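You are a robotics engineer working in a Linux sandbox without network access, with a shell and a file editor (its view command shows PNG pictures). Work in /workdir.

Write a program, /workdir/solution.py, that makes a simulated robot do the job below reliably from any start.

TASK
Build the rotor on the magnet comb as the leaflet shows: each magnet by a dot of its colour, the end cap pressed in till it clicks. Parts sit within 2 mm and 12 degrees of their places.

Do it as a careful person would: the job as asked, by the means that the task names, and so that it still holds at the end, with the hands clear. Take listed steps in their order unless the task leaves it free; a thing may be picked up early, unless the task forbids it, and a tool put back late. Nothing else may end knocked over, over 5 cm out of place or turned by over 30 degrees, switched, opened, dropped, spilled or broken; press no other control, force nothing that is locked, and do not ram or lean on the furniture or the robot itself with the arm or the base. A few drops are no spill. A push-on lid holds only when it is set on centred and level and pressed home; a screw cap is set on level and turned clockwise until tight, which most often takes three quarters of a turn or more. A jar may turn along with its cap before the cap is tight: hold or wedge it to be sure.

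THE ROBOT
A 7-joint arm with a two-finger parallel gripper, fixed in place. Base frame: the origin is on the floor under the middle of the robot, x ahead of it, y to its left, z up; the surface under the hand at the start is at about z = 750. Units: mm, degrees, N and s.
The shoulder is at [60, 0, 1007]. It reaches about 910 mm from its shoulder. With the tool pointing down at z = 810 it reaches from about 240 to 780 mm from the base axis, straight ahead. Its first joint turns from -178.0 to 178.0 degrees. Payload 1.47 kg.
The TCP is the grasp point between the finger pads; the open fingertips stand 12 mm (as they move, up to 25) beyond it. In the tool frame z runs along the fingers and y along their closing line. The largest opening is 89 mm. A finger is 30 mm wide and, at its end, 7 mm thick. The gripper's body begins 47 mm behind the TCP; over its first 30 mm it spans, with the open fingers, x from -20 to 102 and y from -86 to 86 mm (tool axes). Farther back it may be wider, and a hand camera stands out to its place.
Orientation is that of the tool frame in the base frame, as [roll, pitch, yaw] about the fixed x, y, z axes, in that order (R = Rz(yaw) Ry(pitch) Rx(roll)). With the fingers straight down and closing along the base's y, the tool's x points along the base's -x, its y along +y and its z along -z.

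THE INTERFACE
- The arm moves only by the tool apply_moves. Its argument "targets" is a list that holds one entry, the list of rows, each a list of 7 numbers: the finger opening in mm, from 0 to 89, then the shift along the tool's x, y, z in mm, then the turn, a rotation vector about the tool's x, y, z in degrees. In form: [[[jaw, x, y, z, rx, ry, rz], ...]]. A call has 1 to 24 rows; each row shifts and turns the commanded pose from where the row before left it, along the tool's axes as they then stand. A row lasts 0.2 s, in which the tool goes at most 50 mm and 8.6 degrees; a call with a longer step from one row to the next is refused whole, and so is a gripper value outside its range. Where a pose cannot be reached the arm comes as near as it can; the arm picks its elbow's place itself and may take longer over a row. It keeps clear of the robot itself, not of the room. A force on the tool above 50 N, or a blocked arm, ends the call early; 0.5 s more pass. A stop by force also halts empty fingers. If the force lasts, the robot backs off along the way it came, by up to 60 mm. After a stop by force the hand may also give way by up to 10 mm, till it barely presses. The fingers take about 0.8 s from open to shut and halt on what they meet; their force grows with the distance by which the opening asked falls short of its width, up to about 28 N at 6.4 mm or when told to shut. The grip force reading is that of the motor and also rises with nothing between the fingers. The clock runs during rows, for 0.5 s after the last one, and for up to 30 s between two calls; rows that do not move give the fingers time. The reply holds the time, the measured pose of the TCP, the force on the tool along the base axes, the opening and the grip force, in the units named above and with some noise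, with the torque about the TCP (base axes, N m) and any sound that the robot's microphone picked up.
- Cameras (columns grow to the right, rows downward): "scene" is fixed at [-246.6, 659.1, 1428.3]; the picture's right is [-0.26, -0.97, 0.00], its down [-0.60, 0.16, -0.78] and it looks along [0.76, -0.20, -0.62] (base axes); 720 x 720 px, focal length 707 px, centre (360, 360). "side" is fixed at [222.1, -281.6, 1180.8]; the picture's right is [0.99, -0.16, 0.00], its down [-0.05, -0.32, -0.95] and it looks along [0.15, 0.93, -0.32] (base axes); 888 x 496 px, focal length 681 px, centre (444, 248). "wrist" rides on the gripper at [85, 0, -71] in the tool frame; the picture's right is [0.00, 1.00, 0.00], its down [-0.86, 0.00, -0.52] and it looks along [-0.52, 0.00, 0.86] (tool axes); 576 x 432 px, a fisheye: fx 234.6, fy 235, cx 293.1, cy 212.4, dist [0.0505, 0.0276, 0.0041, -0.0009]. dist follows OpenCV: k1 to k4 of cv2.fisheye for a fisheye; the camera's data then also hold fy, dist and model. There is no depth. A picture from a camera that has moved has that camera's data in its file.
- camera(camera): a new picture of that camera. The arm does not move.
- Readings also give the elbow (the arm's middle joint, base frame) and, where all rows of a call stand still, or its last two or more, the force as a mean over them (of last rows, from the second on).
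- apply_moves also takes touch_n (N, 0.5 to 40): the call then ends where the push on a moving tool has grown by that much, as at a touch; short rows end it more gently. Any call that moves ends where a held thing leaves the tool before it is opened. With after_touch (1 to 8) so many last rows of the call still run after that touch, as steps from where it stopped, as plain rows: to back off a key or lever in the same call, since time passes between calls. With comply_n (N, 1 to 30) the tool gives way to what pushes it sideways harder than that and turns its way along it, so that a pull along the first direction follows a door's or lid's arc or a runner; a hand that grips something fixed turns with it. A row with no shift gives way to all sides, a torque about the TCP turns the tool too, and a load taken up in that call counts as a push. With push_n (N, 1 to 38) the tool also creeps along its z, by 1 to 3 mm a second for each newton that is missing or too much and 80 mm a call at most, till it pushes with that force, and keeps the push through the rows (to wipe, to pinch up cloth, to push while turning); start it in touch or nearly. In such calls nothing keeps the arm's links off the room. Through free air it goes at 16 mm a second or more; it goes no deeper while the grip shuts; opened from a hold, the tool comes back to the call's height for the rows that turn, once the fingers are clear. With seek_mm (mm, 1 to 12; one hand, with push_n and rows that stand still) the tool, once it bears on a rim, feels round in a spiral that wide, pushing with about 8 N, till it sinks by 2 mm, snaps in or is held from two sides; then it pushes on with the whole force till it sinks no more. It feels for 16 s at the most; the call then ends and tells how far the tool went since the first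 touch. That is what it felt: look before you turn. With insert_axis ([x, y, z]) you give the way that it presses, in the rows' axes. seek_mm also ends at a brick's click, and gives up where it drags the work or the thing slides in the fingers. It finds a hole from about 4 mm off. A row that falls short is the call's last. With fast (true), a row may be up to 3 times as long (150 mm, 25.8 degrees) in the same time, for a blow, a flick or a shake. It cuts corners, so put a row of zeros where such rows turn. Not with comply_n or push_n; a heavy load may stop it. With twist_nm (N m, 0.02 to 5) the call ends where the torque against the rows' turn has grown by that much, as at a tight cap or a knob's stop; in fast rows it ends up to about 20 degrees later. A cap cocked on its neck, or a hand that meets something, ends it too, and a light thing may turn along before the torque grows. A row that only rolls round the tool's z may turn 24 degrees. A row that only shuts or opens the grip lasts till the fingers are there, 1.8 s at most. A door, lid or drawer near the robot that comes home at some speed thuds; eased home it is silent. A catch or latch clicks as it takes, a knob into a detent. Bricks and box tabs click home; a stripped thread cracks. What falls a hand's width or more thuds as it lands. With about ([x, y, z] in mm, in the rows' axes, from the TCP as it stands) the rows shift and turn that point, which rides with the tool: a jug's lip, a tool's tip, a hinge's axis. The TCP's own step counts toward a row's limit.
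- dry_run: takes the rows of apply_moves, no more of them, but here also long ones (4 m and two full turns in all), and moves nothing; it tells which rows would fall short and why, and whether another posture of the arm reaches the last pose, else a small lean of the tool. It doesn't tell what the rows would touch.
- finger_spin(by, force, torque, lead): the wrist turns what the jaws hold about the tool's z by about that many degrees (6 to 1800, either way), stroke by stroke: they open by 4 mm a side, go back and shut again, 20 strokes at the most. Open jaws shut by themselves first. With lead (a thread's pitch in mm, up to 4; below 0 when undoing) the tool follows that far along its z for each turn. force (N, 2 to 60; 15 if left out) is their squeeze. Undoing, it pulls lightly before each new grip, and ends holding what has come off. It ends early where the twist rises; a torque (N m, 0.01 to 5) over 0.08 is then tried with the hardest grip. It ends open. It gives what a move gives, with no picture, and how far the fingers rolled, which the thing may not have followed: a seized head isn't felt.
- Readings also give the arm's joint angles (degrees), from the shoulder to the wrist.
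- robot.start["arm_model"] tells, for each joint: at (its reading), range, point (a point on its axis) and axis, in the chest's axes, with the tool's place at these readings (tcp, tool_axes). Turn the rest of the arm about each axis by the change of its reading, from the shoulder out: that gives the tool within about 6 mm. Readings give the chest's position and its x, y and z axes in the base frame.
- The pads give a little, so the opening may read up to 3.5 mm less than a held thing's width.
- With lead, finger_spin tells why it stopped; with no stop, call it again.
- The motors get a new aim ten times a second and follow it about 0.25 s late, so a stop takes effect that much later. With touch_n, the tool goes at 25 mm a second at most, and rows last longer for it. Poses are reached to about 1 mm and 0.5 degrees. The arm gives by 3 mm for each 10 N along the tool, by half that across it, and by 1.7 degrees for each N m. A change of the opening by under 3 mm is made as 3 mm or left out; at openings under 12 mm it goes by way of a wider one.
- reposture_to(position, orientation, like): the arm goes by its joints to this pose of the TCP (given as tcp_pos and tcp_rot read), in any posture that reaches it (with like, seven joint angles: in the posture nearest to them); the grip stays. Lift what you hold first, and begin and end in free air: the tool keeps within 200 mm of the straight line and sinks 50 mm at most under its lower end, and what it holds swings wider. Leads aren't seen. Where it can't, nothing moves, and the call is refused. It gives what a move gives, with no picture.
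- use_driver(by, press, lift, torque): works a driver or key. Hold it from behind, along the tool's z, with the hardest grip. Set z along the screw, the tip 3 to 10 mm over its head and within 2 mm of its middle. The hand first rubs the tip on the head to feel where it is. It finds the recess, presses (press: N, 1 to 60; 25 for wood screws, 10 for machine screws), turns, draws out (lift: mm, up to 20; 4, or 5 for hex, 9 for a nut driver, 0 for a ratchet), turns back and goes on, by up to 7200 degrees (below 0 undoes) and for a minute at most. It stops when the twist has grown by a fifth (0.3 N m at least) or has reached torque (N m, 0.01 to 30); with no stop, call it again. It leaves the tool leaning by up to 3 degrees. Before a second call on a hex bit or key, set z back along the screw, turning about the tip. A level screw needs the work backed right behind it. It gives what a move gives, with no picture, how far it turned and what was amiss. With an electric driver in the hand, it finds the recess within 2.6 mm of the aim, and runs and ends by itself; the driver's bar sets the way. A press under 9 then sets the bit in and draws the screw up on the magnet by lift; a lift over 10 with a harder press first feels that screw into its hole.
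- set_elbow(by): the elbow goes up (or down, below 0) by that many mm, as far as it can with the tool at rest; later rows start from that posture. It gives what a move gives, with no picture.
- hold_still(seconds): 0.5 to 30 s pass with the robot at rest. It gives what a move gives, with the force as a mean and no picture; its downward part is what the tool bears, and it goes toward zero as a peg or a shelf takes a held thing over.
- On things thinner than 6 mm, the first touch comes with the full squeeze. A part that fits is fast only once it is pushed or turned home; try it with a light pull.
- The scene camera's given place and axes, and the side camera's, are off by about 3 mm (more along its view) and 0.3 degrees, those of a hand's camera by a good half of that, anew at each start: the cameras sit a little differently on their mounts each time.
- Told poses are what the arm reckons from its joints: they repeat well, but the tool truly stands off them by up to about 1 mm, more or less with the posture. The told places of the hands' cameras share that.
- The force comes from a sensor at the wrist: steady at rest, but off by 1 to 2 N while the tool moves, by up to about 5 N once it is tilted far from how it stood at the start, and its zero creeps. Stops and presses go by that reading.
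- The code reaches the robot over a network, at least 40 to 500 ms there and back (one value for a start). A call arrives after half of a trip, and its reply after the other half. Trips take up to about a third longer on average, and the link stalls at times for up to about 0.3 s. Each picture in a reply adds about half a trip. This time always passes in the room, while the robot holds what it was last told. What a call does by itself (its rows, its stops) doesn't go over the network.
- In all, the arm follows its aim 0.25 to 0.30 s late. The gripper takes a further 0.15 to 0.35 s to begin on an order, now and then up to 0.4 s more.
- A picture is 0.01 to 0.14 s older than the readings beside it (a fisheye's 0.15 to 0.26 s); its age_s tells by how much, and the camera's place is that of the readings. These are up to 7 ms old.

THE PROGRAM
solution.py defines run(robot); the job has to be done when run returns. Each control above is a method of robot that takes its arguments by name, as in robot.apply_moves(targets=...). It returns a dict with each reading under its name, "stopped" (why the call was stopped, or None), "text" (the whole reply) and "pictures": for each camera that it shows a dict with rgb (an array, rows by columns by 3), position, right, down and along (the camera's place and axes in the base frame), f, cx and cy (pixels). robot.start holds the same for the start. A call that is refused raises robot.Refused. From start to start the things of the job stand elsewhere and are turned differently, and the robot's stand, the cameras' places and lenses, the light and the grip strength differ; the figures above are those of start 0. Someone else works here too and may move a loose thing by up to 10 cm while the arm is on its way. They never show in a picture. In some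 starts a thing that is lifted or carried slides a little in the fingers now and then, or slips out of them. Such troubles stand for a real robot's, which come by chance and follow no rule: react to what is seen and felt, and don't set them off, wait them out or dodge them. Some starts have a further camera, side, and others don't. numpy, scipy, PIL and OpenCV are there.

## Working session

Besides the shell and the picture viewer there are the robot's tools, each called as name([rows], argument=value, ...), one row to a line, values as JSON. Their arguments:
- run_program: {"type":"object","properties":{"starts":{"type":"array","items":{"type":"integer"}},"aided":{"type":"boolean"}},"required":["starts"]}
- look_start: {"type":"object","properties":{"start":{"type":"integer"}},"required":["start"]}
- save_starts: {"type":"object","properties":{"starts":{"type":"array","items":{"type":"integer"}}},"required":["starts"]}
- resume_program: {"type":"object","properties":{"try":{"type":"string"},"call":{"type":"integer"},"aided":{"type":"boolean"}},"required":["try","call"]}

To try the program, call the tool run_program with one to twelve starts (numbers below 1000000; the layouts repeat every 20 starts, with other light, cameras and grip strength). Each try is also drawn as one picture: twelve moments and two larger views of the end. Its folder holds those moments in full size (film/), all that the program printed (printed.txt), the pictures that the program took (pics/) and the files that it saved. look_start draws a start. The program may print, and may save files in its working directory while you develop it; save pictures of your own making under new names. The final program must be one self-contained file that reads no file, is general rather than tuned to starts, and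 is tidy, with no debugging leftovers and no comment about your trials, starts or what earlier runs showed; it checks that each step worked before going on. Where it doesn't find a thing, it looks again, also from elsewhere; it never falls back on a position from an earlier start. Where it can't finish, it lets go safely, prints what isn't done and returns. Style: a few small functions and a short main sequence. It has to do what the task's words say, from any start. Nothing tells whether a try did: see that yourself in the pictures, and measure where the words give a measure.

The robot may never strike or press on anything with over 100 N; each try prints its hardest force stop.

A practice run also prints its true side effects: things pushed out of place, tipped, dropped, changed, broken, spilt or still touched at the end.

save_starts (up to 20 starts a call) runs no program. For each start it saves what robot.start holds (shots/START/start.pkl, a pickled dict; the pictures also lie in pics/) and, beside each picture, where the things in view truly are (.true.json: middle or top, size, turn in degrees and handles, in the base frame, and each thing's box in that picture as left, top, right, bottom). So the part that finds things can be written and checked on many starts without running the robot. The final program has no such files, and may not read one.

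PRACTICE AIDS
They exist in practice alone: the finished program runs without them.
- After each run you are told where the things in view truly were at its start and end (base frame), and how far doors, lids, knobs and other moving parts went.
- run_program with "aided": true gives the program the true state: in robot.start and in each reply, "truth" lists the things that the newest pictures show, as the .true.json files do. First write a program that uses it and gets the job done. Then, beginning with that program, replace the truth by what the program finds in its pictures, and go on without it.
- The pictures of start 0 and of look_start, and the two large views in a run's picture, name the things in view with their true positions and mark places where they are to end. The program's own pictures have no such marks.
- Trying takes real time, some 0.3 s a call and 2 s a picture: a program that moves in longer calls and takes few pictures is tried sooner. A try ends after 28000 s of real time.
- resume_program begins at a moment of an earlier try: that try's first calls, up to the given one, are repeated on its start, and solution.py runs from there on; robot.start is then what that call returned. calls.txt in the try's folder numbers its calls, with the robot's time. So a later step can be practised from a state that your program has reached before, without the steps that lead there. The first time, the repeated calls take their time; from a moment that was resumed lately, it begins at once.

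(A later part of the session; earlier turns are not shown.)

View /workdir/v/s2.png

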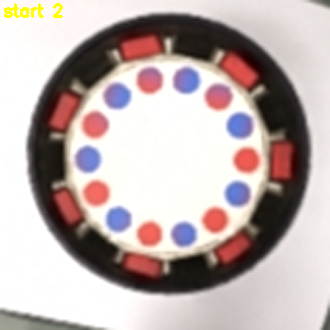

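```bash
cd /workdir && cmp solution.py old/final_v2.py && wc -l solution.py && python3 -c "import ast;ast.parse(open('solution.py').read());print('ok')" && grep -n "open(\|truth\|pickle\|imwrite" solution.py; ls runs | tail -5
```

```text
1262 solution.py
ok
041_start18
041_start2
041_start4
041_start7
041_start9
```

```bash
cd /workdir && sed -n 1,420p solution.py
```

```text
"""Builds the rotor on the magnet comb: ring, red magnets, blue magnets, end cap."""
import contextlib
import itertools

import cv2
import numpy as np
from scipy.optimize import least_squares
from scipy.spatial.transform import Rotation

# Sizes in mm; heights count from the bench top.
BENCH = 750.0
COMB_TOP, DOT_CIRCLE, SLOT_CIRCLE, SLOTS = 55.5, 16.8, 24.3, 14
RIM, RING_HEIGHT, RING_SEAT = 29.0, 38.0, 24.0
FLANGE, HUB, CAP_HEIGHT, CAP_SEAT = 11.0, 10.0, 23.0, 57.0
MAGNET, MAGNET_TOP = np.array([8.0, 4.0, 32.0]), 38.0
SOCKETS = np.array([[u, -22.0] for u in (-42, -14, 14, 42)] + [[u, 22.0] for u in (-28, 0, 28)])
LABEL = np.array([0.0, -35.0])
PLATE, PLATE_TOP, PLATE_BONUS = 60.0, 12.0, 0.11
FINGERTIP, FINGER_HALF, CAMERA_OUT, GRIP_DEPTH = 25.0, 15.0, 85.0, 12.0
SHOULDER = np.array([60.0, 0.0])
STEPS = {"ring": "the ring", "red": "the red magnets", "blue": "the blue magnets", "cap": "the end cap"}


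class Unfinished(Exception):
    """A step could not be done."""


# ---------------------------------------------------------------- geometry

def heading(angle):
    angle = np.radians(angle)
    return np.stack([np.cos(angle), np.sin(angle)], -1)


def bearing(vector):
    return np.degrees(np.arctan2(vector[..., 1], vector[..., 0]))


def distance(one, other):
    """As seen from above."""
    return np.linalg.norm(one[..., :2] - other[..., :2], axis=-1)


def wrap(angle, period=360.0):
    return (angle + period / 2) % period - period / 2


def turned(points, angle):
    return np.asarray(points) @ np.array([heading(angle), heading(angle + 90)])


def at(xy, z):
    xy = np.asarray(xy, float)
    return np.concatenate([xy, np.broadcast_to(z, xy.shape[:-1])[..., None]], -1)


def grid(half, step):
    line = np.arange(-round(half / step), round(half / step) + 1) * step
    return np.stack(np.meshgrid(line, line), -1)


def lattice(low, high, pitch):
    lines = [np.linspace(a, b, int(np.ceil((b - a) / pitch)) + 1) for a, b in zip(low, high)]
    return np.stack(np.meshgrid(*lines), -1).reshape(-1, len(low))


def climb(score, start, steps, rounds=4, span=3):
    """Coarse-to-fine grid search; score takes an array of candidates."""
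    best, steps = np.array(start, float), np.array(steps, float)
    offsets = np.stack(np.meshgrid(*[np.arange(-span, span + 1)] * len(best)), -1).reshape(-1, len(best))
    for _ in range(rounds):
        candidates = best + offsets * steps
        scores = score(candidates)
        best, steps = candidates[np.argmax(scores)], steps / 2.5
    return best, scores.max()


# ---------------------------------------------------------------- pictures

class View:
    """A picture with its camera; mount is the camera's error (shift and turn in its own axes)."""

    def __init__(self, picture, mount=np.zeros(6)):
        self.picture = picture
        self.rgb = picture["rgb"].astype(np.float32)
        self.on_hand = picture.get("model") == "fisheye"
        axes = np.array([picture["right"], picture["down"], picture["along"]]).T
        self.position = picture["position"] + axes @ mount[:3]
        self.axes = axes @ Rotation.from_rotvec(mount[3:], degrees=True).as_matrix()

    def project(self, points):
        lens = self.picture
        x, y, z = np.moveaxis((points - self.position) @ self.axes, -1, 0)
        if self.on_hand:
            radius = np.hypot(x, y) + 1e-9
            angle = np.arctan2(radius, z)
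            scale = angle * np.polyval([*lens["dist"][::-1], 1], np.minimum(angle, 1.5) ** 2) / radius
        else:
            scale = 1 / np.maximum(z, 1e-3)
        return np.stack([lens["cx"] + lens["f"] * x * scale,
                         lens["cy"] + lens.get("fy", lens["f"]) * y * scale], -1)

    def colours(self, points):
        pixels = self.project(points).astype(np.float32)
        flat = np.resize(pixels, (pixels.size // 2048 + 1, 1024, 2))
        values = cv2.remap(self.rgb, flat, None, cv2.INTER_LINEAR)
        return values.reshape(-1, 3)[:pixels.size // 2].reshape(*pixels.shape[:-1], 3)

    def shows(self, points):
        """Which points lie in the picture, and ahead of the fingers."""
        column, row = np.moveaxis(self.project(points), -1, 0)
        rows, columns = self.rgb.shape[:2]
        inside = (column > 1) & (column < columns - 2) & (row > 1) & (row < rows - 2)
        if self.on_hand:
            across, below = column - self.picture["cx"], row - self.picture["cy"]
            inside &= (np.hypot(across, below) < 280) & (below < 30)
        return inside


def brightness(rgb):
    return rgb.mean(-1)


def tint(rgb, colour):
    """How red or how blue, whatever the brightness."""
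    red, green, blue = np.moveaxis(rgb, -1, 0)
    lead = red - np.maximum(2 * green - blue, blue) if colour == "red" else blue - np.maximum(red, (red + green) / 2)
    return lead / (rgb.max(-1) + 40)


def correlate(image, kernel):
    return cv2.filter2D(image.astype(np.float32), -1, (kernel / np.abs(kernel).sum()).astype(np.float32))


def annulus(inner, outer, step):
    radius = np.linalg.norm(grid(outer, step), axis=-1)
    return ((radius >= inner) & (radius <= outer)).astype(float)


def peak(scores, places):
    index = np.unravel_index(np.argmax(scores), scores.shape)
    return scores[index], places[index], index


def peaks(scores, places, least, spacing):
    """The indices of the best few places that lie apart."""
    found = []
    while len(found) < 4 and scores.max() > least:
        _, place, index = peak(scores, places)
        scores = scores * (distance(places, place) > spacing)
        found.append(index)
    return found


# ---------------------------------------------------------------- the comb

def dot_places(centre, first_red):
    """The dots in their order; the even ones are red."""
    return centre + DOT_CIRCLE * heading(first_red + np.arange(SLOTS) * 360 / SLOTS)


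def spot_comb(view, around, half, bench, step=1.5, anywhere=False):
    """Finds the circle of alternating dots on white: score, centre and the bearing of a red dot."""
    places = around + grid(half, step)
    points = at(places, bench + COMB_TOP)
    rgb = view.colours(points)
    light = cv2.GaussianBlur(rgb.max(-1), (0, 0), 6 / step) + 40
    warmth = (rgb[..., 0] - rgb[..., 2]) / light
    white = np.clip(correlate(rgb.min(-1) / light, annulus(0, DOT_CIRCLE - 6, step)) / 0.3 - 1.3, 0, 1)
    band = annulus(DOT_CIRCLE - 2, DOT_CIRCLE + 2, step)
    angle = np.radians(bearing(grid(DOT_CIRCLE + 2, step)))
    waves = [correlate(warmth, band * np.cos(n * angle)) + 1j * correlate(warmth, band * np.sin(n * angle))
             for n in (7, 5, 9)]
    scores = (abs(waves[0]) - abs(waves[1]) - abs(waves[2])) * white
    score, centre, index = peak(scores * (anywhere | view.shows(points)), places)
    return score, centre, np.degrees(np.angle(waves[0][index])) / 7


def dot_pixels(view, centre, first_red, bench):
    """The pixels of the dots' middles."""
    patch = grid(3.6, 0.2)[annulus(0, 3.6, 0.2) > 0]
    dots = dot_places(centre, first_red)
    for _ in range(8):
        white = view.colours(at(dots[:, None] + patch, bench + COMB_TOP)).min(-1)
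        low, high = np.percentile(white, [15, 85], axis=1, keepdims=True)
        weight = np.clip(((high - white) / (high - low + 1) - 0.2) / 0.6, 1e-6, 1)
        dots = dots + weight @ patch / weight.sum(1, keepdims=True)
    return view.project(at(dots, bench + COMB_TOP))


def slots_filled(view, centre, bearings, colour, bench):
    tops = centre + SLOT_CIRCLE * heading(bearings[:, None] + np.linspace(-5, 5, 5))
    return tint(view.colours(at(tops, bench + COMB_TOP)).mean(1), colour) > 0.2


def ring_is_seated(view, centre, bench):
    """Seen from above, the ring's dark rim stands against the bright plate all round."""
    circles = centre + np.array([27.5, 31.5])[:, None, None] * heading(np.arange(0, 360, 5))
    rim, plate = brightness(view.colours(at(circles, bench + RING_SEAT + RING_HEIGHT)))
    return np.mean(rim < 0.6 * plate) > 0.9


# ---------------------------------------------------------------- the trays

def spot_tray(view, colour, around, half, bench, step):
    """Finds the pattern of seven magnet tops: score, centre and the bearing of its rows."""
    places = around + grid(half + 50, step)
    points = at(places, bench + MAGNET_TOP)
    image = tint(view.colours(points), colour).astype(np.float32)
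    blobs = cv2.GaussianBlur(image, (0, 0), 2.5 / step) - cv2.GaussianBlur(image, (0, 0), 6 / step)
    blobs = np.sqrt(np.maximum(cv2.dilate(blobs, np.ones((2, 2))), 0)) * view.shows(points)
    found = []
    for angle in range(0, 360, 3):
        shifts = np.round(turned(SOCKETS, angle) / step).astype(int)
        tops = np.array([np.roll(blobs, -shift[::-1], (0, 1)) for shift in shifts])
        found.append((*peak(tops.mean(0) + tops.min(0), places)[:2], angle))
    return max(found, key=lambda tray: tray[0])


def magnet_tops(view, colour, places, angle, height):
    """How well a magnet's top face stands out at each of the places."""
    patch = grid(7, 0.5).reshape(-1, 2)
    beyond = (abs(patch) - MAGNET[:2] / 2).max(-1)
    face, frame = np.clip(0.5 - beyond, 0, 1), np.clip(0.5 + beyond, 0, 1) * (beyond < 2.5)
    used = face + frame > 0
    rgb = view.colours(at(places[..., None, :] + turned(patch[used], angle), height))
    return tint(rgb, colour) @ (face / face.sum() - frame / frame.sum())[used]


def fit_tray(view, colour, centre, angle, bench):
    """Gives the pattern's centre, the bearing of its rows and how well each magnet shows."""
    def tops(pose):
        return magnet_tops(view, colour, pose[:2] + turned(SOCKETS, pose[2]), pose[2], bench + MAGNET_TOP)

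    def score(poses):
        return np.array([tops(pose).mean() for pose in poses])

    pose, _ = climb(score, [*centre, angle], [1.5, 1.5, 1.5], rounds=5, span=2)
    return pose[:2], pose[2], tops(pose)


# ---------------------------------------------------------------- magnets out of place

def spot_lying(views, colour, places, allowed, bench):
    """Rough poses where two coloured ends have bright metal between them; places lie 1 mm apart."""
    def along(image, shift):
        return np.roll(image, np.round(shift).astype(int)[::-1], (0, 1))

    points, angles = at(places, bench + 8), np.arange(0, 180, 6)
    scores = np.zeros((len(angles), *places.shape[:2]), np.float32)
    for view, free, weight in zip(views, allowed, (1.0, 0.8, 0.8)):
        rgb = cv2.GaussianBlur(view.colours(points), (0, 0), 0.7)
        band = tint(rgb, colour) * free * view.shows(points)
        metal = np.minimum(rgb.min(-1) / 255 - 0.2, 0.45 - 2 * np.maximum(band, 0))
        for layer, way in zip(scores, heading(angles)):
            for half in (14, 12, 10):
                body = np.min([along(metal, way * part * (half - 5)) for part in (-1, -0.5, 0, 0.5, 1)], 0)
                parts = np.array([along(band, way * half), along(band, -way * half), body])
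                np.maximum(layer, weight * (0.8 * parts.min(0) + 0.2 * parts.mean(0)), out=layer)
    return [np.array([*places[index], bench + 11, angles[scores.argmax(0)[index]], 0])
            for index in peaks(scores.max(0), places, 0.18, 12)]


def face_points(poses, patch):
    """Points of a magnet's middle plane; a pose is its middle, its bearing and its slope."""
    axes = Rotation.from_euler("ZY", poses[..., 3:], degrees=True).as_matrix()
    return poses[..., None, :3] + patch @ np.swapaxes(axes[..., :2], -1, -2)


def fit_lying(views, colour, pose, on_white):
    """Fits a lying magnet to the views: its pose and how well it shows.

    On the comb's white plate it is taken to lie level, and only its ends show."""
    patch = lattice((-19.5, -7.5), (19.5, 7.5), 1.5)
    ridge = np.cos(patch[:, 1] * np.pi / 8.25)
    ends = np.exp(-((abs(patch[:, 0]) - 14) / 2.5) ** 2) * (1 + ridge)
    ends = ends / ends.sum() - 1 / len(patch)
    body = (ridge - ridge.mean()) * (abs(patch[:, 0]) < 11)

    def score(poses):
        seen = np.array([view.colours(face_points(poses, patch)) for view in views])
        metal = PLATE_BONUS if on_white else seen.min(-1) / 255 @ body / abs(body).sum()
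        return (tint(seen, colour) @ ends + metal).mean(0)

    return climb(score, pose, [2, 2, 0, 4, 0] if on_white else [1.2, 1.2, 5, 4, 16], rounds=4, span=2)


def spot_standing(views, colour, places, allowed, bench):
    """Lone coloured tops that all views put at the same place above the ground; places lie 1 mm apart."""
    def blobs(view, height):
        points = at(places, height)
        image = tint(view.colours(points), colour) * view.shows(points)
        image = cv2.GaussianBlur(image.astype(np.float32), (0, 0), 1.2)
        return image - np.maximum(cv2.dilate(image, annulus(7.5, 8.5, 1.0).astype(np.uint8)), 0)

    heights = bench + np.arange(26.0, 53, 3)
    seen = np.array([[blobs(view, height) for height in heights] for view in views])
    scores = (seen.min(0) + seen.mean(0)) / 2 * allowed
    return [at(places[index], heights[scores.argmax(0)[index]]) for index in peaks(scores.max(0), places, 0.1, 10)]


def fit_standing(views, colour, top):
    """Fits a standing magnet's top band to several views: its pose and how well it shows."""
    def score(poses):
        return np.array([np.mean([magnet_tops(view, colour, pose[:2], pose[3], pose[2]) for view in views])
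                         for pose in poses])

    angle = max(range(0, 180, 15), key=lambda angle: score(np.array([[*top, angle]]))[0])
    (x, y, band, angle), shown = climb(score, [*top, angle], [0.7, 0.7, 1.5, 6], rounds=3, span=2)
    return np.array([x, y, band + 3 - MAGNET[2] / 2, angle + 90, 90]), shown


# ---------------------------------------------------------------- ring and cap

def bench_likeness(view, rgb, around, bench):
    """1 where a colour has the bench top's hue and about its brightness."""
    def greenness(colours):
        return (colours[..., 1] - colours[..., 0]) / (brightness(colours) + 15)

    points = at(around + grid(200, 8), bench)
    samples = view.colours(points)[view.shows(points)]
    green = samples[samples[:, 1] > samples[:, 0] + 8]
    typical = np.median(green if len(green) else samples, axis=0)
    light = brightness(rgb) / brightness(typical)
    return np.clip(greenness(rgb) / greenness(typical) * 2.5, 0, 1) * np.clip((light - 0.3) / 0.25, 0, 1), light


def spot_ring(view, places, allowed, bench, step):
    """Finds a dark upright tube that stands free on the bench: score and centre."""
    middle = places.mean((0, 1))
    wall, clear, seen = [], [], allowed
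    for height in (2, 16, 30, RING_HEIGHT):
        points = at(places, bench + height)
        green, light = bench_likeness(view, view.colours(points), middle, bench)
        wall.append(correlate(np.clip((0.5 - light) / 0.2, 0, 1), annulus(RIM - 3, RIM - 0.5, step)))
        clear.append(correlate(green, annulus(RIM + 4, RIM + 9, step)))
        seen = seen & (correlate(view.shows(points), annulus(0, RIM, step)) > 0.9)
    return peak(np.min(wall[:3], 0) * np.minimum(clear[0] + clear[-1], 1) * seen, places)[:2]


def yellowness(rgb):
    red, green, blue = np.moveaxis(rgb, -1, 0)
    return np.clip((np.minimum(red, green) - blue) / (red + 30) / 0.2 - 0.5, 0, 1)


def goldness(rgb):
    """1 for gold, also where its glare is white."""
    return np.clip((rgb[..., 0] - 235) / 15, yellowness(rgb), 1)


def spot_cap(view, places, allowed, bench, step):
    """Finds a golden wheel that lies free on the bench: score and centre."""
    points = at(places, bench + FLANGE)
    rgb = view.colours(points)
    gold, green = goldness(rgb), bench_likeness(view, rgb, places.mean((0, 1)), bench)[0]
    rim = correlate(gold, annulus(RIM - 6, RIM - 1, step)) - correlate(gold, annulus(RIM + 3, RIM + 7, step))
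    free = np.minimum(correlate(green, annulus(RIM + 5, RIM + 12, step)) * 2, 1)
    seen = allowed & (correlate(view.shows(points), annulus(0, RIM, step)) > 0.9)
    return peak(rim * free * seen, places)[:2]


def outline(view, centres, radius, bottom, top):
    """Points round the silhouette of upright cylinders."""
    outward = heading(np.arange(0, 360, 5))
    facing = ((view.position[:2] - centres[0] - RIM * outward) * outward).sum(-1) > 0
    return at(centres[:, None] + radius * outward, np.where(facing, bottom, top))


def fit_round(view, centre, radius, bottom, top, inside):
    """Fits an upright cylinder's outline; inside tells its colours from others. Gives centre and contrast."""
    def contrast(centres, reach):
        shares = [inside(view.colours(outline(view, centres, radius + reach * part, bottom, top))).mean(1)
                  for part in (-1, -0.5, 0.5, 1)]
        return np.array([0.5, 0.5, -0.5, -0.5]) @ shares

    centre, _ = climb(lambda centres: contrast(centres, 4.0), centre, [2.0, 2.0], rounds=1, span=8)
    return climb(lambda centres: contrast(centres, 1.2), centre, [0.8, 0.8])


def fit_ring(view, centre, bench):
    def inside(rgb):
        return np.clip((0.8 - brightness(rgb) / light) / 0.5, 0, 1)

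    light = np.median(brightness(view.colours(at(centre + (RIM + 12) * heading(np.arange(0, 360, 5)), bench))))
    return fit_round(view, centre, RIM, bench, bench + RING_HEIGHT, inside)


def fit_cap(view, centre, floor):
    """On the comb the cap stands against the white plate: there white is no glare, and its edge is washed out."""
    inside, radius = (goldness, RIM) if floor < BENCH + RING_SEAT else (yellowness, RIM - 1)
    return fit_round(view, centre, radius, floor + FLANGE - 4, floor + FLANGE, inside)


def gold_round(view, centre, height):
    """The places near the centre, 1 mm apart, that show the cap's colour."""
    places = centre + grid(75, 1.0)[annulus(0, 75, 1.0) > 0]
    return places[yellowness(view.colours(at(places, height))) > 0.5]


def spoke_bearing(view, centre, floor):
    angles = np.arange(0, 360, 3)
    places = centre + np.array([15.0, 17.0, 19.0])[:, None, None] * heading(angles)
    gold = goldness(view.colours(at(places, floor + FLANGE - 1))).mean(0)
    return np.degrees(np.angle(gold @ np.exp(6j * np.radians(angles)))) / 6


# ---------------------------------------------------------------- the arm

def attitude(yaw, lean=0.0):
    """Fingers down, the hand camera looking toward the bearing yaw; lean raises the camera."""
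    return Rotation.from_euler("ZY", [yaw, 180 + lean], degrees=True)


def within_reach(position, yaw, lean):
    flange = position + attitude(yaw, lean).apply([0, 0, -247])
    return np.hypot(np.linalg.norm(flange[:2] - SHOULDER) - 76, flange[2] - 1007) < 640


def hand_points(jaw):
    """Points that fill the fingers, their links, the gripper's body, the camera and the wrist, in the tool frame."""
```

run_program(starts=[8000,8022,8044,8066,8088,8110,8132,8154,8176,8199], aided=false)

```text
start 8000: the program ran to its end; ended at 603 s after 359 calls; force stops 0; side effects: none; picture: runs/042_start8000/film.png
truly, at the start (base frame, mm): steel rotor ring middle [318.0, 694.0, 769.0], turned -74.0 degrees; red magnet blank middle [230.0, 587.0, 772.0], turned -45.0 degrees; red magnet blank middle [250.0, 567.0, 772.0], turned -45.0 degrees; red magnet blank middle [270.0, 547.0, 772.0], turned -45.0 degrees; red magnet blank middle [290.0, 528.0, 772.0], turned -45.0 degrees; red magnet blank middle [271.0, 608.0, 772.0], turned -45.0 degrees; red magnet blank middle [291.0, 588.0, 772.0], turned -45.0 degrees; red magnet blank middle [311.0, 569.0, 772.0], turned -45.0 degrees; blue magnet blank middle [471.0, 347.0, 772.0], turned -45.0 degrees; blue magnet blank middle [491.0, 327.0, 772.0], turned -45.0 degrees; blue magnet blank middle [510.0, 307.0, 772.0], turned -45.0 degrees; blue magnet blank middle [530.0, 287.0, 772.0], turned -45.0 degrees; blue magnet blank middle [512.0, 368.0, 772.0], turned -45.0 degrees; blue magnet blank middle [532.0, 348.0, 772.0], turned -45.0 degrees; blue magnet blank middle [551.0, 328.0, 772.0], turned -45.0 degrees; spoked end cap middle [628.0, 401.0, 761.0], turned 132.0 degrees
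truly, at the end (base frame, mm): steel rotor ring middle [459.0, 516.0, 793.0], turned -109.0 degrees; red magnet blank middle [482.0, 524.0, 790.0], turned -71.0 degrees; red magnet blank middle [467.0, 539.0, 790.0], turned -19.0 degrees; red magnet blank middle [446.0, 537.0, 790.0], turned 33.0 degrees; red magnet blank middle [436.0, 519.0, 790.0], turned -94.0 degrees; red magnet blank middle [442.0, 500.0, 790.0], turned -45.0 degrees; red magnet blank middle [480.0, 503.0, 790.0], turned -127.0 degrees; red magnet blank middle [462.0, 492.0, 790.0], turned 6.0 degrees; blue magnet blank middle [477.0, 533.0, 790.0], turned -46.0 degrees; blue magnet blank middle [457.0, 541.0, 790.0], turned 6.0 degrees; blue magnet blank middle [439.0, 529.0, 790.0], turned 58.0 degrees; blue magnet blank middle [437.0, 508.0, 790.0], turned -71.0 degrees; blue magnet blank middle [451.0, 494.0, 790.0], turned -20.0 degrees; blue magnet blank middle [472.0, 496.0, 790.0], turned -148.0 degrees; blue magnet blank middle [483.0, 514.0, 790.0], turned -92.0 degrees; spoked end cap middle [459.0, 516.0, 818.0], turned -163.0 degrees
The rotor is built.

start 8022: the program ran to its end; ended at 442 s after 265 calls; force stops 0; side effects: none; picture: runs/042_start8022/film.png
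truly, at the start (base frame, mm): steel rotor ring middle [380.0, 336.0, 769.0], turned -87.0 degrees; red magnet blank middle [230.0, 516.0, 772.0], turned -45.0 degrees; red magnet blank middle [250.0, 496.0, 772.0], turned -45.0 degrees; red magnet blank middle [270.0, 477.0, 772.0], turned -45.0 degrees; red magnet blank middle [290.0, 457.0, 772.0], turned -45.0 degrees; red magnet blank middle [271.0, 538.0, 772.0], turned -45.0 degrees; red magnet blank middle [291.0, 518.0, 772.0], turned -45.0 degrees; red magnet blank middle [311.0, 498.0, 772.0], turned -45.0 degrees; blue magnet blank middle [471.0, 276.0, 772.0], turned -45.0 degrees; blue magnet blank middle [491.0, 256.0, 772.0], turned -45.0 degrees; blue magnet blank middle [510.0, 236.0, 772.0], turned -45.0 degrees; blue magnet blank middle [530.0, 217.0, 772.0], turned -45.0 degrees; blue magnet blank middle [512.0, 297.0, 772.0], turned -45.0 degrees; blue magnet blank middle [532.0, 277.0, 772.0], turned -45.0 degrees; blue magnet blank middle [551.0, 258.0, 772.0], turned -45.0 degrees; spoked end cap middle [591.0, 310.0, 761.0], turned -70.0 degrees
truly, at the end (base frame, mm): steel rotor ring middle [459.0, 445.0, 793.0], turned -93.0 degrees; red magnet blank middle [482.0, 453.0, 790.0], turned -69.0 degrees; red magnet blank middle [468.0, 468.0, 790.0], turned -21.0 degrees; red magnet blank middle [446.0, 466.0, 790.0], turned 32.0 degrees; red magnet blank middle [436.0, 449.0, 790.0], turned -97.0 degrees; red magnet blank middle [442.0, 429.0, 790.0], turned -45.0 degrees; red magnet blank middle [462.0, 422.0, 790.0], turned 7.0 degrees; red magnet blank middle [480.0, 433.0, 790.0], turned 58.0 degrees; blue magnet blank middle [476.0, 463.0, 790.0], turned -42.0 degrees; blue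 magnet blank middle [456.0, 470.0, 790.0], turned 6.0 degrees; blue magnet blank middle [439.0, 458.0, 790.0], turned 58.0 degrees; blue magnet blank middle [437.0, 438.0, 790.0], turned -66.0 degrees; blue magnet blank middle [451.0, 423.0, 790.0], turned -19.0 degrees; blue magnet blank middle [472.0, 426.0, 790.0], turned -147.0 degrees; blue magnet blank middle [484.0, 443.0, 790.0], turned -97.0 degrees; spoked end cap middle [459.0, 445.0, 818.0], turned -45.0 degrees
The rotor is built.

start 8044: the program ran to its end; ended at 444 s after 263 calls; force stops 0; side effects: none; picture: runs/042_start8044/film.png
truly, at the start (base frame, mm): steel rotor ring middle [479.0, 353.0, 769.0], turned -4.0 degrees; red magnet blank middle [124.0, 481.0, 772.0], turned -45.0 degrees; red magnet blank middle [144.0, 461.0, 772.0], turned -45.0 degrees; red magnet blank middle [164.0, 441.0, 772.0], turned -45.0 degrees; red magnet blank middle [184.0, 422.0, 772.0], turned -45.0 degrees; red magnet blank middle [165.0, 502.0, 772.0], turned -45.0 degrees; red magnet blank middle [185.0, 482.0, 772.0], turned -45.0 degrees; red magnet blank middle [205.0, 463.0, 772.0], turned -45.0 degrees; blue magnet blank middle [365.0, 241.0, 772.0], turned -45.0 degrees; blue magnet blank middle [385.0, 221.0, 772.0], turned -45.0 degrees; blue magnet blank middle [404.0, 201.0, 772.0], turned -45.0 degrees; blue magnet blank middle [424.0, 181.0, 772.0], turned -45.0 degrees; blue magnet blank middle [406.0, 262.0, 772.0], turned -45.0 degrees; blue magnet blank middle [426.0, 242.0, 772.0], turned -45.0 degrees; blue magnet blank middle [445.0, 222.0, 772.0], turned -45.0 degrees; spoked end cap middle [266.0, 279.0, 761.0], turned 85.0 degrees
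truly, at the end (base frame, mm): steel rotor ring middle [353.0, 410.0, 793.0], turned 150.0 degrees; red magnet blank middle [376.0, 419.0, 790.0], turned -71.0 degrees; red magnet blank middle [362.0, 433.0, 790.0], turned -20.0 degrees; red magnet blank middle [340.0, 431.0, 790.0], turned 31.0 degrees; red magnet blank middle [329.0, 413.0, 790.0], turned -97.0 degrees; red magnet blank middle [336.0, 393.0, 790.0], turned -46.0 degrees; red magnet blank middle [356.0, 387.0, 790.0], turned 5.0 degrees; red magnet blank middle [373.0, 397.0, 790.0], turned 58.0 degrees; blue magnet blank middle [370.0, 428.0, 790.0], turned -45.0 degrees; blue magnet blank middle [350.0, 435.0, 790.0], turned 5.0 degrees; blue magnet blank middle [332.0, 423.0, 790.0], turned 58.0 degrees; blue magnet blank middle [331.0, 403.0, 790.0], turned -71.0 degrees; blue magnet blank middle [345.0, 388.0, 790.0], turned -21.0 degrees; blue magnet blank middle [366.0, 390.0, 790.0], turned -148.0 degrees; blue magnet blank middle [377.0, 407.0, 790.0], turned -93.0 degrees; spoked end cap middle [353.0, 410.0, 818.0], turned 75.0 degrees
The rotor is built.

start 8066: the program ran to its end; ended at 684 s after 352 calls; force stops 0; side effects: none; picture: runs/042_start8066/film.png
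truly, at the start (base frame, mm): steel rotor ring middle [343.0, 211.0, 769.0], turned 121.0 degrees; red magnet blank middle [195.0, 410.0, 772.0], turned -45.0 degrees; red magnet blank middle [215.0, 390.0, 772.0], turned -45.0 degrees; red magnet blank middle [235.0, 371.0, 772.0], turned -45.0 degrees; red magnet blank middle [254.0, 351.0, 772.0], turned -45.0 degrees; red magnet blank middle [236.0, 431.0, 772.0], turned -45.0 degrees; red magnet blank middle [256.0, 412.0, 772.0], turned -45.0 degrees; red magnet blank middle [276.0, 392.0, 772.0], turned -45.0 degrees; blue magnet blank middle [436.0, 170.0, 772.0], turned -45.0 degrees; blue magnet blank middle [455.0, 150.0, 772.0], turned -45.0 degrees; blue magnet blank middle [475.0, 130.0, 772.0], turned -45.0 degrees; blue magnet blank middle [495.0, 111.0, 772.0], turned -45.0 degrees; blue magnet blank middle [477.0, 191.0, 772.0], turned -45.0 degrees; blue magnet blank middle [496.0, 171.0, 772.0], turned -45.0 degrees; blue magnet blank middle [516.0, 152.0, 772.0], turned -45.0 degrees; spoked end cap middle [611.0, 205.0, 761.0], turned 9.0 degrees
truly, at the end (base frame, mm): steel rotor ring middle [424.0, 339.0, 793.0], turned 158.0 degrees; red magnet blank middle [427.0, 315.0, 790.0], turned 4.0 degrees; blue magnet blank middle [422.0, 363.0, 790.0], turned 6.0 degrees; blue magnet blank middle [404.0, 353.0, 790.0], turned 59.0 degrees; blue magnet blank middle [402.0, 331.0, 790.0], turned -71.0 degrees; blue magnet blank middle [416.0, 317.0, 790.0], turned -19.0 degrees; blue magnet blank middle [437.0, 319.0, 790.0], turned -148.0 degrees; blue magnet blank middle [448.0, 336.0, 790.0], turned -96.0 degrees; spoked end cap middle [424.0, 339.0, 818.0], turned 75.0 degrees; leaflet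 middle [538.0, 540.0, 883.0], turned -26.0 degrees
The rotor is built.

start 8088: the program ran to its end; ended at 492 s after 292 calls; force stops 0; side effects: none; picture: runs/042_start8088/film.png
truly, at the start (base frame, mm): steel rotor ring middle [483.0, 198.0, 769.0], turned 21.0 degrees; red magnet blank middle [337.0, 410.0, 772.0], turned -45.0 degrees; red magnet blank middle [356.0, 390.0, 772.0], turned -45.0 degrees; red magnet blank middle [376.0, 371.0, 772.0], turned -45.0 degrees; red magnet blank middle [396.0, 351.0, 772.0], turned -45.0 degrees; red magnet blank middle [378.0, 431.0, 772.0], turned -45.0 degrees; red magnet blank middle [397.0, 412.0, 772.0], turned -45.0 degrees; red magnet blank middle [417.0, 392.0, 772.0], turned -45.0 degrees; blue magnet blank middle [577.0, 170.0, 772.0], turned -45.0 degrees; blue magnet blank middle [597.0, 150.0, 772.0], turned -45.0 degrees; blue magnet blank middle [617.0, 130.0, 772.0], turned -45.0 degrees; blue magnet blank middle [636.0, 110.0, 772.0], turned -45.0 degrees; blue magnet blank middle [618.0, 191.0, 772.0], turned -45.0 degrees; blue magnet blank middle [638.0, 171.0, 772.0], turned -45.0 degrees; blue magnet blank middle [658.0, 151.0, 772.0], turned -45.0 degrees; spoked end cap middle [751.0, 181.0, 761.0], turned 110.0 degrees
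truly, at the end (base frame, mm): steel rotor ring middle [565.0, 339.0, 793.0], turned 44.0 degrees; red magnet blank middle [588.0, 348.0, 790.0], turned -71.0 degrees; red magnet blank middle [573.0, 362.0, 790.0], turned -19.0 degrees; red magnet blank middle [553.0, 360.0, 790.0], turned 32.0 degrees; red magnet blank middle [542.0, 342.0, 790.0], turned -96.0 degrees; red magnet blank middle [548.0, 322.0, 790.0], turned -45.0 degrees; red magnet blank middle [569.0, 316.0, 790.0], turned 7.0 degrees; red magnet blank middle [586.0, 327.0, 790.0], turned 60.0 degrees; blue magnet blank middle [583.0, 357.0, 790.0], turned -44.0 degrees; blue magnet blank middle [563.0, 363.0, 790.0], turned 11.0 degrees; blue magnet blank middle [546.0, 352.0, 790.0], turned 59.0 degrees; blue magnet blank middle [543.0, 331.0, 790.0], turned -71.0 degrees; blue magnet blank middle [558.0, 317.0, 790.0], turned -19.0 degrees; blue magnet blank middle [579.0, 319.0, 790.0], turned -148.0 degrees; blue magnet blank middle [590.0, 337.0, 790.0], turned -94.0 degrees; spoked end cap middle [565.0, 339.0, 818.0], turned 133.0 degrees
The rotor is built.

start 8110: the program ran to its end; ended at 454 s after 265 calls; force stops 0; side effects: none; picture: runs/042_start8110/film.png
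truly, at the start (base frame, mm): steel rotor ring middle [379.0, 505.0, 769.0], turned -140.0 degrees; red magnet blank middle [266.0, 410.0, 772.0], turned -45.0 degrees; red magnet blank middle [286.0, 390.0, 772.0], turned -45.0 degrees; red magnet blank middle [305.0, 371.0, 772.0], turned -45.0 degrees; red magnet blank middle [325.0, 351.0, 772.0], turned -45.0 degrees; red magnet blank middle [307.0, 431.0, 772.0], turned -45.0 degrees; red magnet blank middle [327.0, 412.0, 772.0], turned -45.0 degrees; red magnet blank middle [346.0, 392.0, 772.0], turned -45.0 degrees; blue magnet blank middle [506.0, 170.0, 772.0], turned -45.0 degrees; blue magnet blank middle [526.0, 150.0, 772.0], turned -45.0 degrees; blue magnet blank middle [546.0, 130.0, 772.0], turned -45.0 degrees; blue magnet blank middle [566.0, 111.0, 772.0], turned -45.0 degrees; blue magnet blank middle [547.0, 191.0, 772.0], turned -45.0 degrees; blue magnet blank middle [567.0, 171.0, 772.0], turned -45.0 degrees; blue magnet blank middle [587.0, 152.0, 772.0], turned -45.0 degrees; spoked end cap middle [412.0, 260.0, 761.0], turned 99.0 degrees
truly, at the end (base frame, mm): steel rotor ring middle [495.0, 339.0, 793.0], turned 65.0 degrees; red magnet blank middle [517.0, 348.0, 790.0], turned -67.0 degrees; red magnet blank middle [503.0, 362.0, 790.0], turned -20.0 degrees; red magnet blank middle [482.0, 360.0, 790.0], turned 32.0 degrees; red magnet blank middle [471.0, 342.0, 790.0], turned -97.0 degrees; red magnet blank middle [477.0, 323.0, 790.0], turned -45.0 degrees; red magnet blank middle [497.0, 316.0, 790.0], turned 7.0 degrees; red magnet blank middle [515.0, 326.0, 790.0], turned 57.0 degrees; blue magnet blank middle [511.0, 356.0, 790.0], turned -44.0 degrees; blue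 magnet blank middle [492.0, 363.0, 790.0], turned 6.0 degrees; blue magnet blank middle [474.0, 352.0, 790.0], turned 57.0 degrees; blue magnet blank middle [472.0, 332.0, 790.0], turned -71.0 degrees; blue magnet blank middle [487.0, 317.0, 790.0], turned -19.0 degrees; blue magnet blank middle [508.0, 319.0, 790.0], turned -148.0 degrees; blue magnet blank middle [519.0, 337.0, 790.0], turned -96.0 degrees; spoked end cap middle [495.0, 339.0, 818.0], turned 135.0 degrees
The rotor is built.

start 8132: the program ran to its end; ended at 548 s after 297 calls; force stops 0; side effects: none; picture: runs/042_start8132/film.png
truly, at the start (base frame, mm): steel rotor ring middle [398.0, 333.0, 769.0], turned 16.0 degrees; red magnet blank middle [301.0, 516.0, 772.0], turned -45.0 degrees; red magnet blank middle [321.0, 497.0, 772.0], turned -45.0 degrees; red magnet blank middle [341.0, 477.0, 772.0], turned -45.0 degrees; red magnet blank middle [360.0, 457.0, 772.0], turned -45.0 degrees; red magnet blank middle [342.0, 538.0, 772.0], turned -45.0 degrees; red magnet blank middle [362.0, 518.0, 772.0], turned -45.0 degrees; red magnet blank middle [382.0, 498.0, 772.0], turned -45.0 degrees; blue magnet blank middle [542.0, 276.0, 772.0], turned -45.0 degrees; blue magnet blank middle [561.0, 256.0, 772.0], turned -45.0 degrees; blue magnet blank middle [581.0, 236.0, 772.0], turned -45.0 degrees; blue magnet blank middle [601.0, 217.0, 772.0], turned -45.0 degrees; blue magnet blank middle [583.0, 297.0, 772.0], turned -45.0 degrees; blue magnet blank middle [602.0, 277.0, 772.0], turned -45.0 degrees; blue magnet blank middle [622.0, 258.0, 772.0], turned -45.0 degrees; spoked end cap middle [645.0, 351.0, 761.0], turned 86.0 degrees
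truly, at the end (base frame, mm): steel rotor ring middle [530.0, 446.0, 793.0], turned 20.0 degrees; red magnet blank middle [553.0, 453.0, 790.0], turned -71.0 degrees; red magnet blank middle [538.0, 468.0, 790.0], turned -21.0 degrees; red magnet blank middle [518.0, 466.0, 790.0], turned 29.0 degrees; red magnet blank middle [506.0, 448.0, 790.0], turned -94.0 degrees; red magnet blank middle [513.0, 429.0, 790.0], turned -48.0 degrees; red magnet blank middle [533.0, 422.0, 790.0], turned 6.0 degrees; red magnet blank middle [551.0, 433.0, 790.0], turned 58.0 degrees; blue magnet blank middle [547.0, 463.0, 790.0], turned -46.0 degrees; blue magnet blank middle [528.0, 469.0, 790.0], turned 6.0 degrees; blue magnet blank middle [510.0, 459.0, 790.0], turned 56.0 degrees; blue magnet blank middle [507.0, 437.0, 790.0], turned -72.0 degrees; blue magnet blank middle [522.0, 423.0, 790.0], turned -22.0 degrees; blue magnet blank middle [543.0, 425.0, 790.0], turned -149.0 degrees; blue magnet blank middle [554.0, 443.0, 790.0], turned -95.0 degrees; spoked end cap middle [530.0, 446.0, 818.0], turned 74.0 degrees
The rotor is built.

start 8154: the program ran to its end; ended at 89 s after 58 calls; force stops 0; side effects: none; picture: runs/042_start8154/film.png
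truly, at the start (base frame, mm): steel rotor ring middle [462.0, 531.0, 769.0], turned -42.0 degrees; red magnet blank middle [336.0, 481.0, 772.0], turned -45.0 degrees; red magnet blank middle [356.0, 461.0, 772.0], turned -45.0 degrees; red magnet blank middle [376.0, 441.0, 772.0], turned -45.0 degrees; red magnet blank middle [396.0, 422.0, 772.0], turned -45.0 degrees; red magnet blank middle [377.0, 502.0, 772.0], turned -45.0 degrees; red magnet blank middle [397.0, 482.0, 772.0], turned -45.0 degrees; red magnet blank middle [417.0, 463.0, 772.0], turned -45.0 degrees; blue magnet blank middle [577.0, 241.0, 772.0], turned -45.0 degrees; blue magnet blank middle [597.0, 221.0, 772.0], turned -45.0 degrees; blue magnet blank middle [617.0, 201.0, 772.0], turned -45.0 degrees; blue magnet blank middle [636.0, 181.0, 772.0], turned -45.0 degrees; blue magnet blank middle [618.0, 262.0, 772.0], turned -45.0 degrees; blue magnet blank middle [638.0, 242.0, 772.0], turned -45.0 degrees; blue magnet blank middle [658.0, 222.0, 772.0], turned -45.0 degrees; spoked end cap middle [723.0, 267.0, 761.0], turned 48.0 degrees
truly, at the end (base frame, mm): steel rotor ring middle [566.0, 411.0, 793.0], turned -47.0 degrees; red magnet blank middle [336.0, 481.0, 772.0], turned -45.0 degrees; red magnet blank middle [356.0, 461.0, 772.0], turned -45.0 degrees; red magnet blank middle [376.0, 441.0, 772.0], turned -45.0 degrees; red magnet blank middle [396.0, 422.0, 772.0], turned -45.0 degrees; red magnet blank middle [377.0, 502.0, 772.0], turned -45.0 degrees; red magnet blank middle [397.0, 482.0, 772.0], turned -45.0 degrees; red magnet blank middle [417.0, 463.0, 772.0], turned -45.0 degrees; blue magnet blank middle [577.0, 241.0, 772.0], turned -45.0 degrees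; blue magnet blank middle [597.0, 221.0, 772.0], turned -45.0 degrees; blue magnet blank middle [617.0, 201.0, 772.0], turned -45.0 degrees; blue magnet blank middle [636.0, 181.0, 772.0], turned -45.0 degrees; blue magnet blank middle [618.0, 262.0, 772.0], turned -45.0 degrees; blue magnet blank middle [638.0, 242.0, 772.0], turned -45.0 degrees; blue magnet blank middle [658.0, 222.0, 772.0], turned -45.0 degrees; spoked end cap middle [723.0, 267.0, 761.0], turned 48.0 degrees
Stopped, as the ring is not found. Not done: the ring, the red magnets, the blue magnets, the end cap.

start 8176: the program ran to its end; ended at 446 s after 268 calls; force stops 0; side effects: none; picture: runs/042_start8176/film.png
truly, at the start (base frame, mm): steel rotor ring middle [361.0, -51.0, 769.0], turned 122.0 degrees; red magnet blank middle [378.0, 202.0, 772.0], turned -90.0 degrees; red magnet blank middle [378.0, 174.0, 772.0], turned -90.0 degrees; red magnet blank middle [378.0, 146.0, 772.0], turned -90.0 degrees; red magnet blank middle [378.0, 118.0, 772.0], turned -90.0 degrees; red magnet blank middle [422.0, 188.0, 772.0], turned -90.0 degrees; red magnet blank middle [422.0, 160.0, 772.0], turned -90.0 degrees; red magnet blank middle [422.0, 132.0, 772.0], turned -90.0 degrees; blue magnet blank middle [378.0, -138.0, 772.0], turned -90.0 degrees; blue magnet blank middle [378.0, -166.0, 772.0], turned -90.0 degrees; blue magnet blank middle [378.0, -194.0, 772.0], turned -90.0 degrees; blue magnet blank middle [378.0, -222.0, 772.0], turned -90.0 degrees; blue magnet blank middle [422.0, -152.0, 772.0], turned -90.0 degrees; blue magnet blank middle [422.0, -180.0, 772.0], turned -90.0 degrees; blue magnet blank middle [422.0, -208.0, 772.0], turned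 -90.0 degrees; spoked end cap middle [514.0, -180.0, 761.0], turned -29.0 degrees
truly, at the end (base frame, mm): steel rotor ring middle [490.0, -10.0, 793.0], turned 171.0 degrees; red magnet blank middle [511.0, -20.0, 790.0], turned -116.0 degrees; red magnet blank middle [512.0, 0.0, 790.0], turned -65.0 degrees; red magnet blank middle [496.0, 14.0, 790.0], turned -13.0 degrees; red magnet blank middle [475.0, 9.0, 790.0], turned -137.0 degrees; red magnet blank middle [466.0, -10.0, 790.0], turned -90.0 degrees; red magnet blank middle [475.0, -28.0, 790.0], turned -39.0 degrees; red magnet blank middle [495.0, -34.0, 790.0], turned 11.0 degrees; blue magnet blank middle [514.0, -10.0, 790.0], turned -90.0 degrees; blue magnet blank middle [505.0, 9.0, 790.0], turned -38.0 degrees; blue magnet blank middle [484.0, 14.0, 790.0], turned 13.0 degrees; blue magnet blank middle [468.0, 0.0, 790.0], turned -116.0 degrees; blue magnet blank middle [468.0, -21.0, 790.0], turned -65.0 degrees; blue magnet blank middle [485.0, -33.0, 790.0], turned 167.0 degrees; blue magnet blank middle [505.0, -29.0, 790.0], turned -139.0 degrees; spoked end cap middle [490.0, -10.0, 818.0], turned 30.0 degrees
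The rotor is built.

start 8199: the program ran to its end; ended at 655 s after 336 calls; force stops 0; side effects: none; picture: runs/042_start8199/film.png
truly, at the start (base frame, mm): steel rotor ring middle [392.0, 272.0, 769.0], turned -60.0 degrees; red magnet blank middle [266.0, 481.0, 772.0], turned -45.0 degrees; red magnet blank middle [285.0, 461.0, 772.0], turned -45.0 degrees; red magnet blank middle [305.0, 441.0, 772.0], turned -45.0 degrees; red magnet blank middle [325.0, 422.0, 772.0], turned -45.0 degrees; red magnet blank middle [307.0, 502.0, 772.0], turned -45.0 degrees; red magnet blank middle [326.0, 482.0, 772.0], turned -45.0 degrees; red magnet blank middle [346.0, 463.0, 772.0], turned -45.0 degrees; blue magnet blank middle [506.0, 241.0, 772.0], turned -45.0 degrees; blue magnet blank middle [526.0, 221.0, 772.0], turned -45.0 degrees; blue magnet blank middle [546.0, 201.0, 772.0], turned -45.0 degrees; blue magnet blank middle [566.0, 181.0, 772.0], turned -45.0 degrees; blue magnet blank middle [547.0, 262.0, 772.0], turned -45.0 degrees; blue magnet blank middle [567.0, 242.0, 772.0], turned -45.0 degrees; blue magnet blank middle [587.0, 222.0, 772.0], turned -45.0 degrees; spoked end cap middle [598.0, 338.0, 761.0], turned -106.0 degrees
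truly, at the end (base frame, mm): steel rotor ring middle [495.0, 410.0, 793.0], turned -56.0 degrees; red magnet blank middle [518.0, 418.0, 790.0], turned -72.0 degrees; red magnet blank middle [503.0, 433.0, 790.0], turned -15.0 degrees; red magnet blank middle [482.0, 431.0, 790.0], turned 32.0 degrees; red magnet blank middle [471.0, 413.0, 790.0], turned -94.0 degrees; red magnet blank middle [478.0, 394.0, 790.0], turned -45.0 degrees; red magnet blank middle [498.0, 387.0, 790.0], turned 7.0 degrees; red magnet blank middle [515.0, 397.0, 790.0], turned -122.0 degrees; blue magnet blank middle [512.0, 428.0, 790.0], turned -45.0 degrees; blue magnet blank middle [492.0, 434.0, 790.0], turned 7.0 degrees; blue magnet blank middle [474.0, 423.0, 790.0], turned 56.0 degrees; blue magnet blank middle [472.0, 403.0, 790.0], turned -71.0 degrees; blue magnet blank middle [487.0, 387.0, 790.0], turned -19.0 degrees; blue magnet blank middle [508.0, 390.0, 790.0], turned -148.0 degrees; blue magnet blank middle [518.0, 407.0, 790.0], turned -96.0 degrees; spoked end cap middle [495.0, 410.0, 818.0], turned -49.0 degrees
The rotor is built.
```

```bash
cd /workdir && cat runs/042_start8154/calls.txt | cut -c1-200; ls runs/042_start8154/pics
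```

```text
1 5.7 s apply_moves
2 5.8 s camera
3 7.6 s apply_moves
4 8.6 s apply_moves
5 11.8 s apply_moves
6 12.7 s apply_moves
7 13.7 s apply_moves
8 15.8 s apply_moves
9 15.9 s camera
10 17.3 s apply_moves
11 17.3 s camera
12 20.8 s apply_moves
13 20.9 s camera
14 22.2 s apply_moves
15 22.3 s camera
16 25.8 s apply_moves
17 25.8 s camera
18 26.9 s apply_moves
19 26.9 s camera
20 32.4 s apply_moves
21 35.8 s apply_moves
22 35.8 s camera
23 37.0 s apply_moves
24 37.1 s camera
25 41.8 s apply_moves
26 41.9 s camera
27 45.2 s apply_moves
28 45.3 s camera
29 48.2 s apply_moves
30 48.2 s camera
31 51.9 s apply_moves
32 52.0 s camera
33 54.0 s apply_moves
34 54.0 s camera
35 55.4 s apply_moves
36 56.5 s apply_moves
37 59.3 s apply_moves
38 59.4 s camera
39 62.6 s apply_moves
40 64.4 s apply_moves
41 66.0 s apply_moves
42 67.7 s apply_moves
43 68.7 s apply_moves
44 73.9 s apply_moves
45 75.7 s apply_moves
46 76.9 s apply_moves
47 78.2 s apply_moves
48 78.3 s camera
49 79.9 s apply_moves
50 80.0 s camera
51 81.9 s apply_moves
52 82.0 s camera
53 84.7 s apply_moves
54 84.8 s camera
55 86.8 s apply_moves
56 86.8 s camera
57 88.0 s apply_moves
58 89.0 s apply_moves
000_scene.json
000_scene.png
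000_side.json
000_side.png
000_wrist.json
000_wrist.png
003_wrist.json
003_wrist.png
011_wrist.json
011_wrist.png
014_wrist.json
014_wrist.png
016_wrist.json
016_wrist.png
018_wrist.json
018_wrist.png
021_wrist.json
021_wrist.png
023_wrist.json
023_wrist.png
027_wrist.json
027_wrist.png
029_wrist.json
029_wrist.png
032_wrist.json
032_wrist.png
034_wrist.json
034_wrist.png
037_wrist.json
037_wrist.png
039_wrist.json
039_wrist.png
042_wrist.json
042_wrist.png
047_wrist.json
047_wrist.png
059_wrist.json
059_wrist.png
062_wrist.json
062_wrist.png
064_wrist.json
064_wrist.png
066_wrist.json
066_wrist.png
069_wrist.json
069_wrist.png
```

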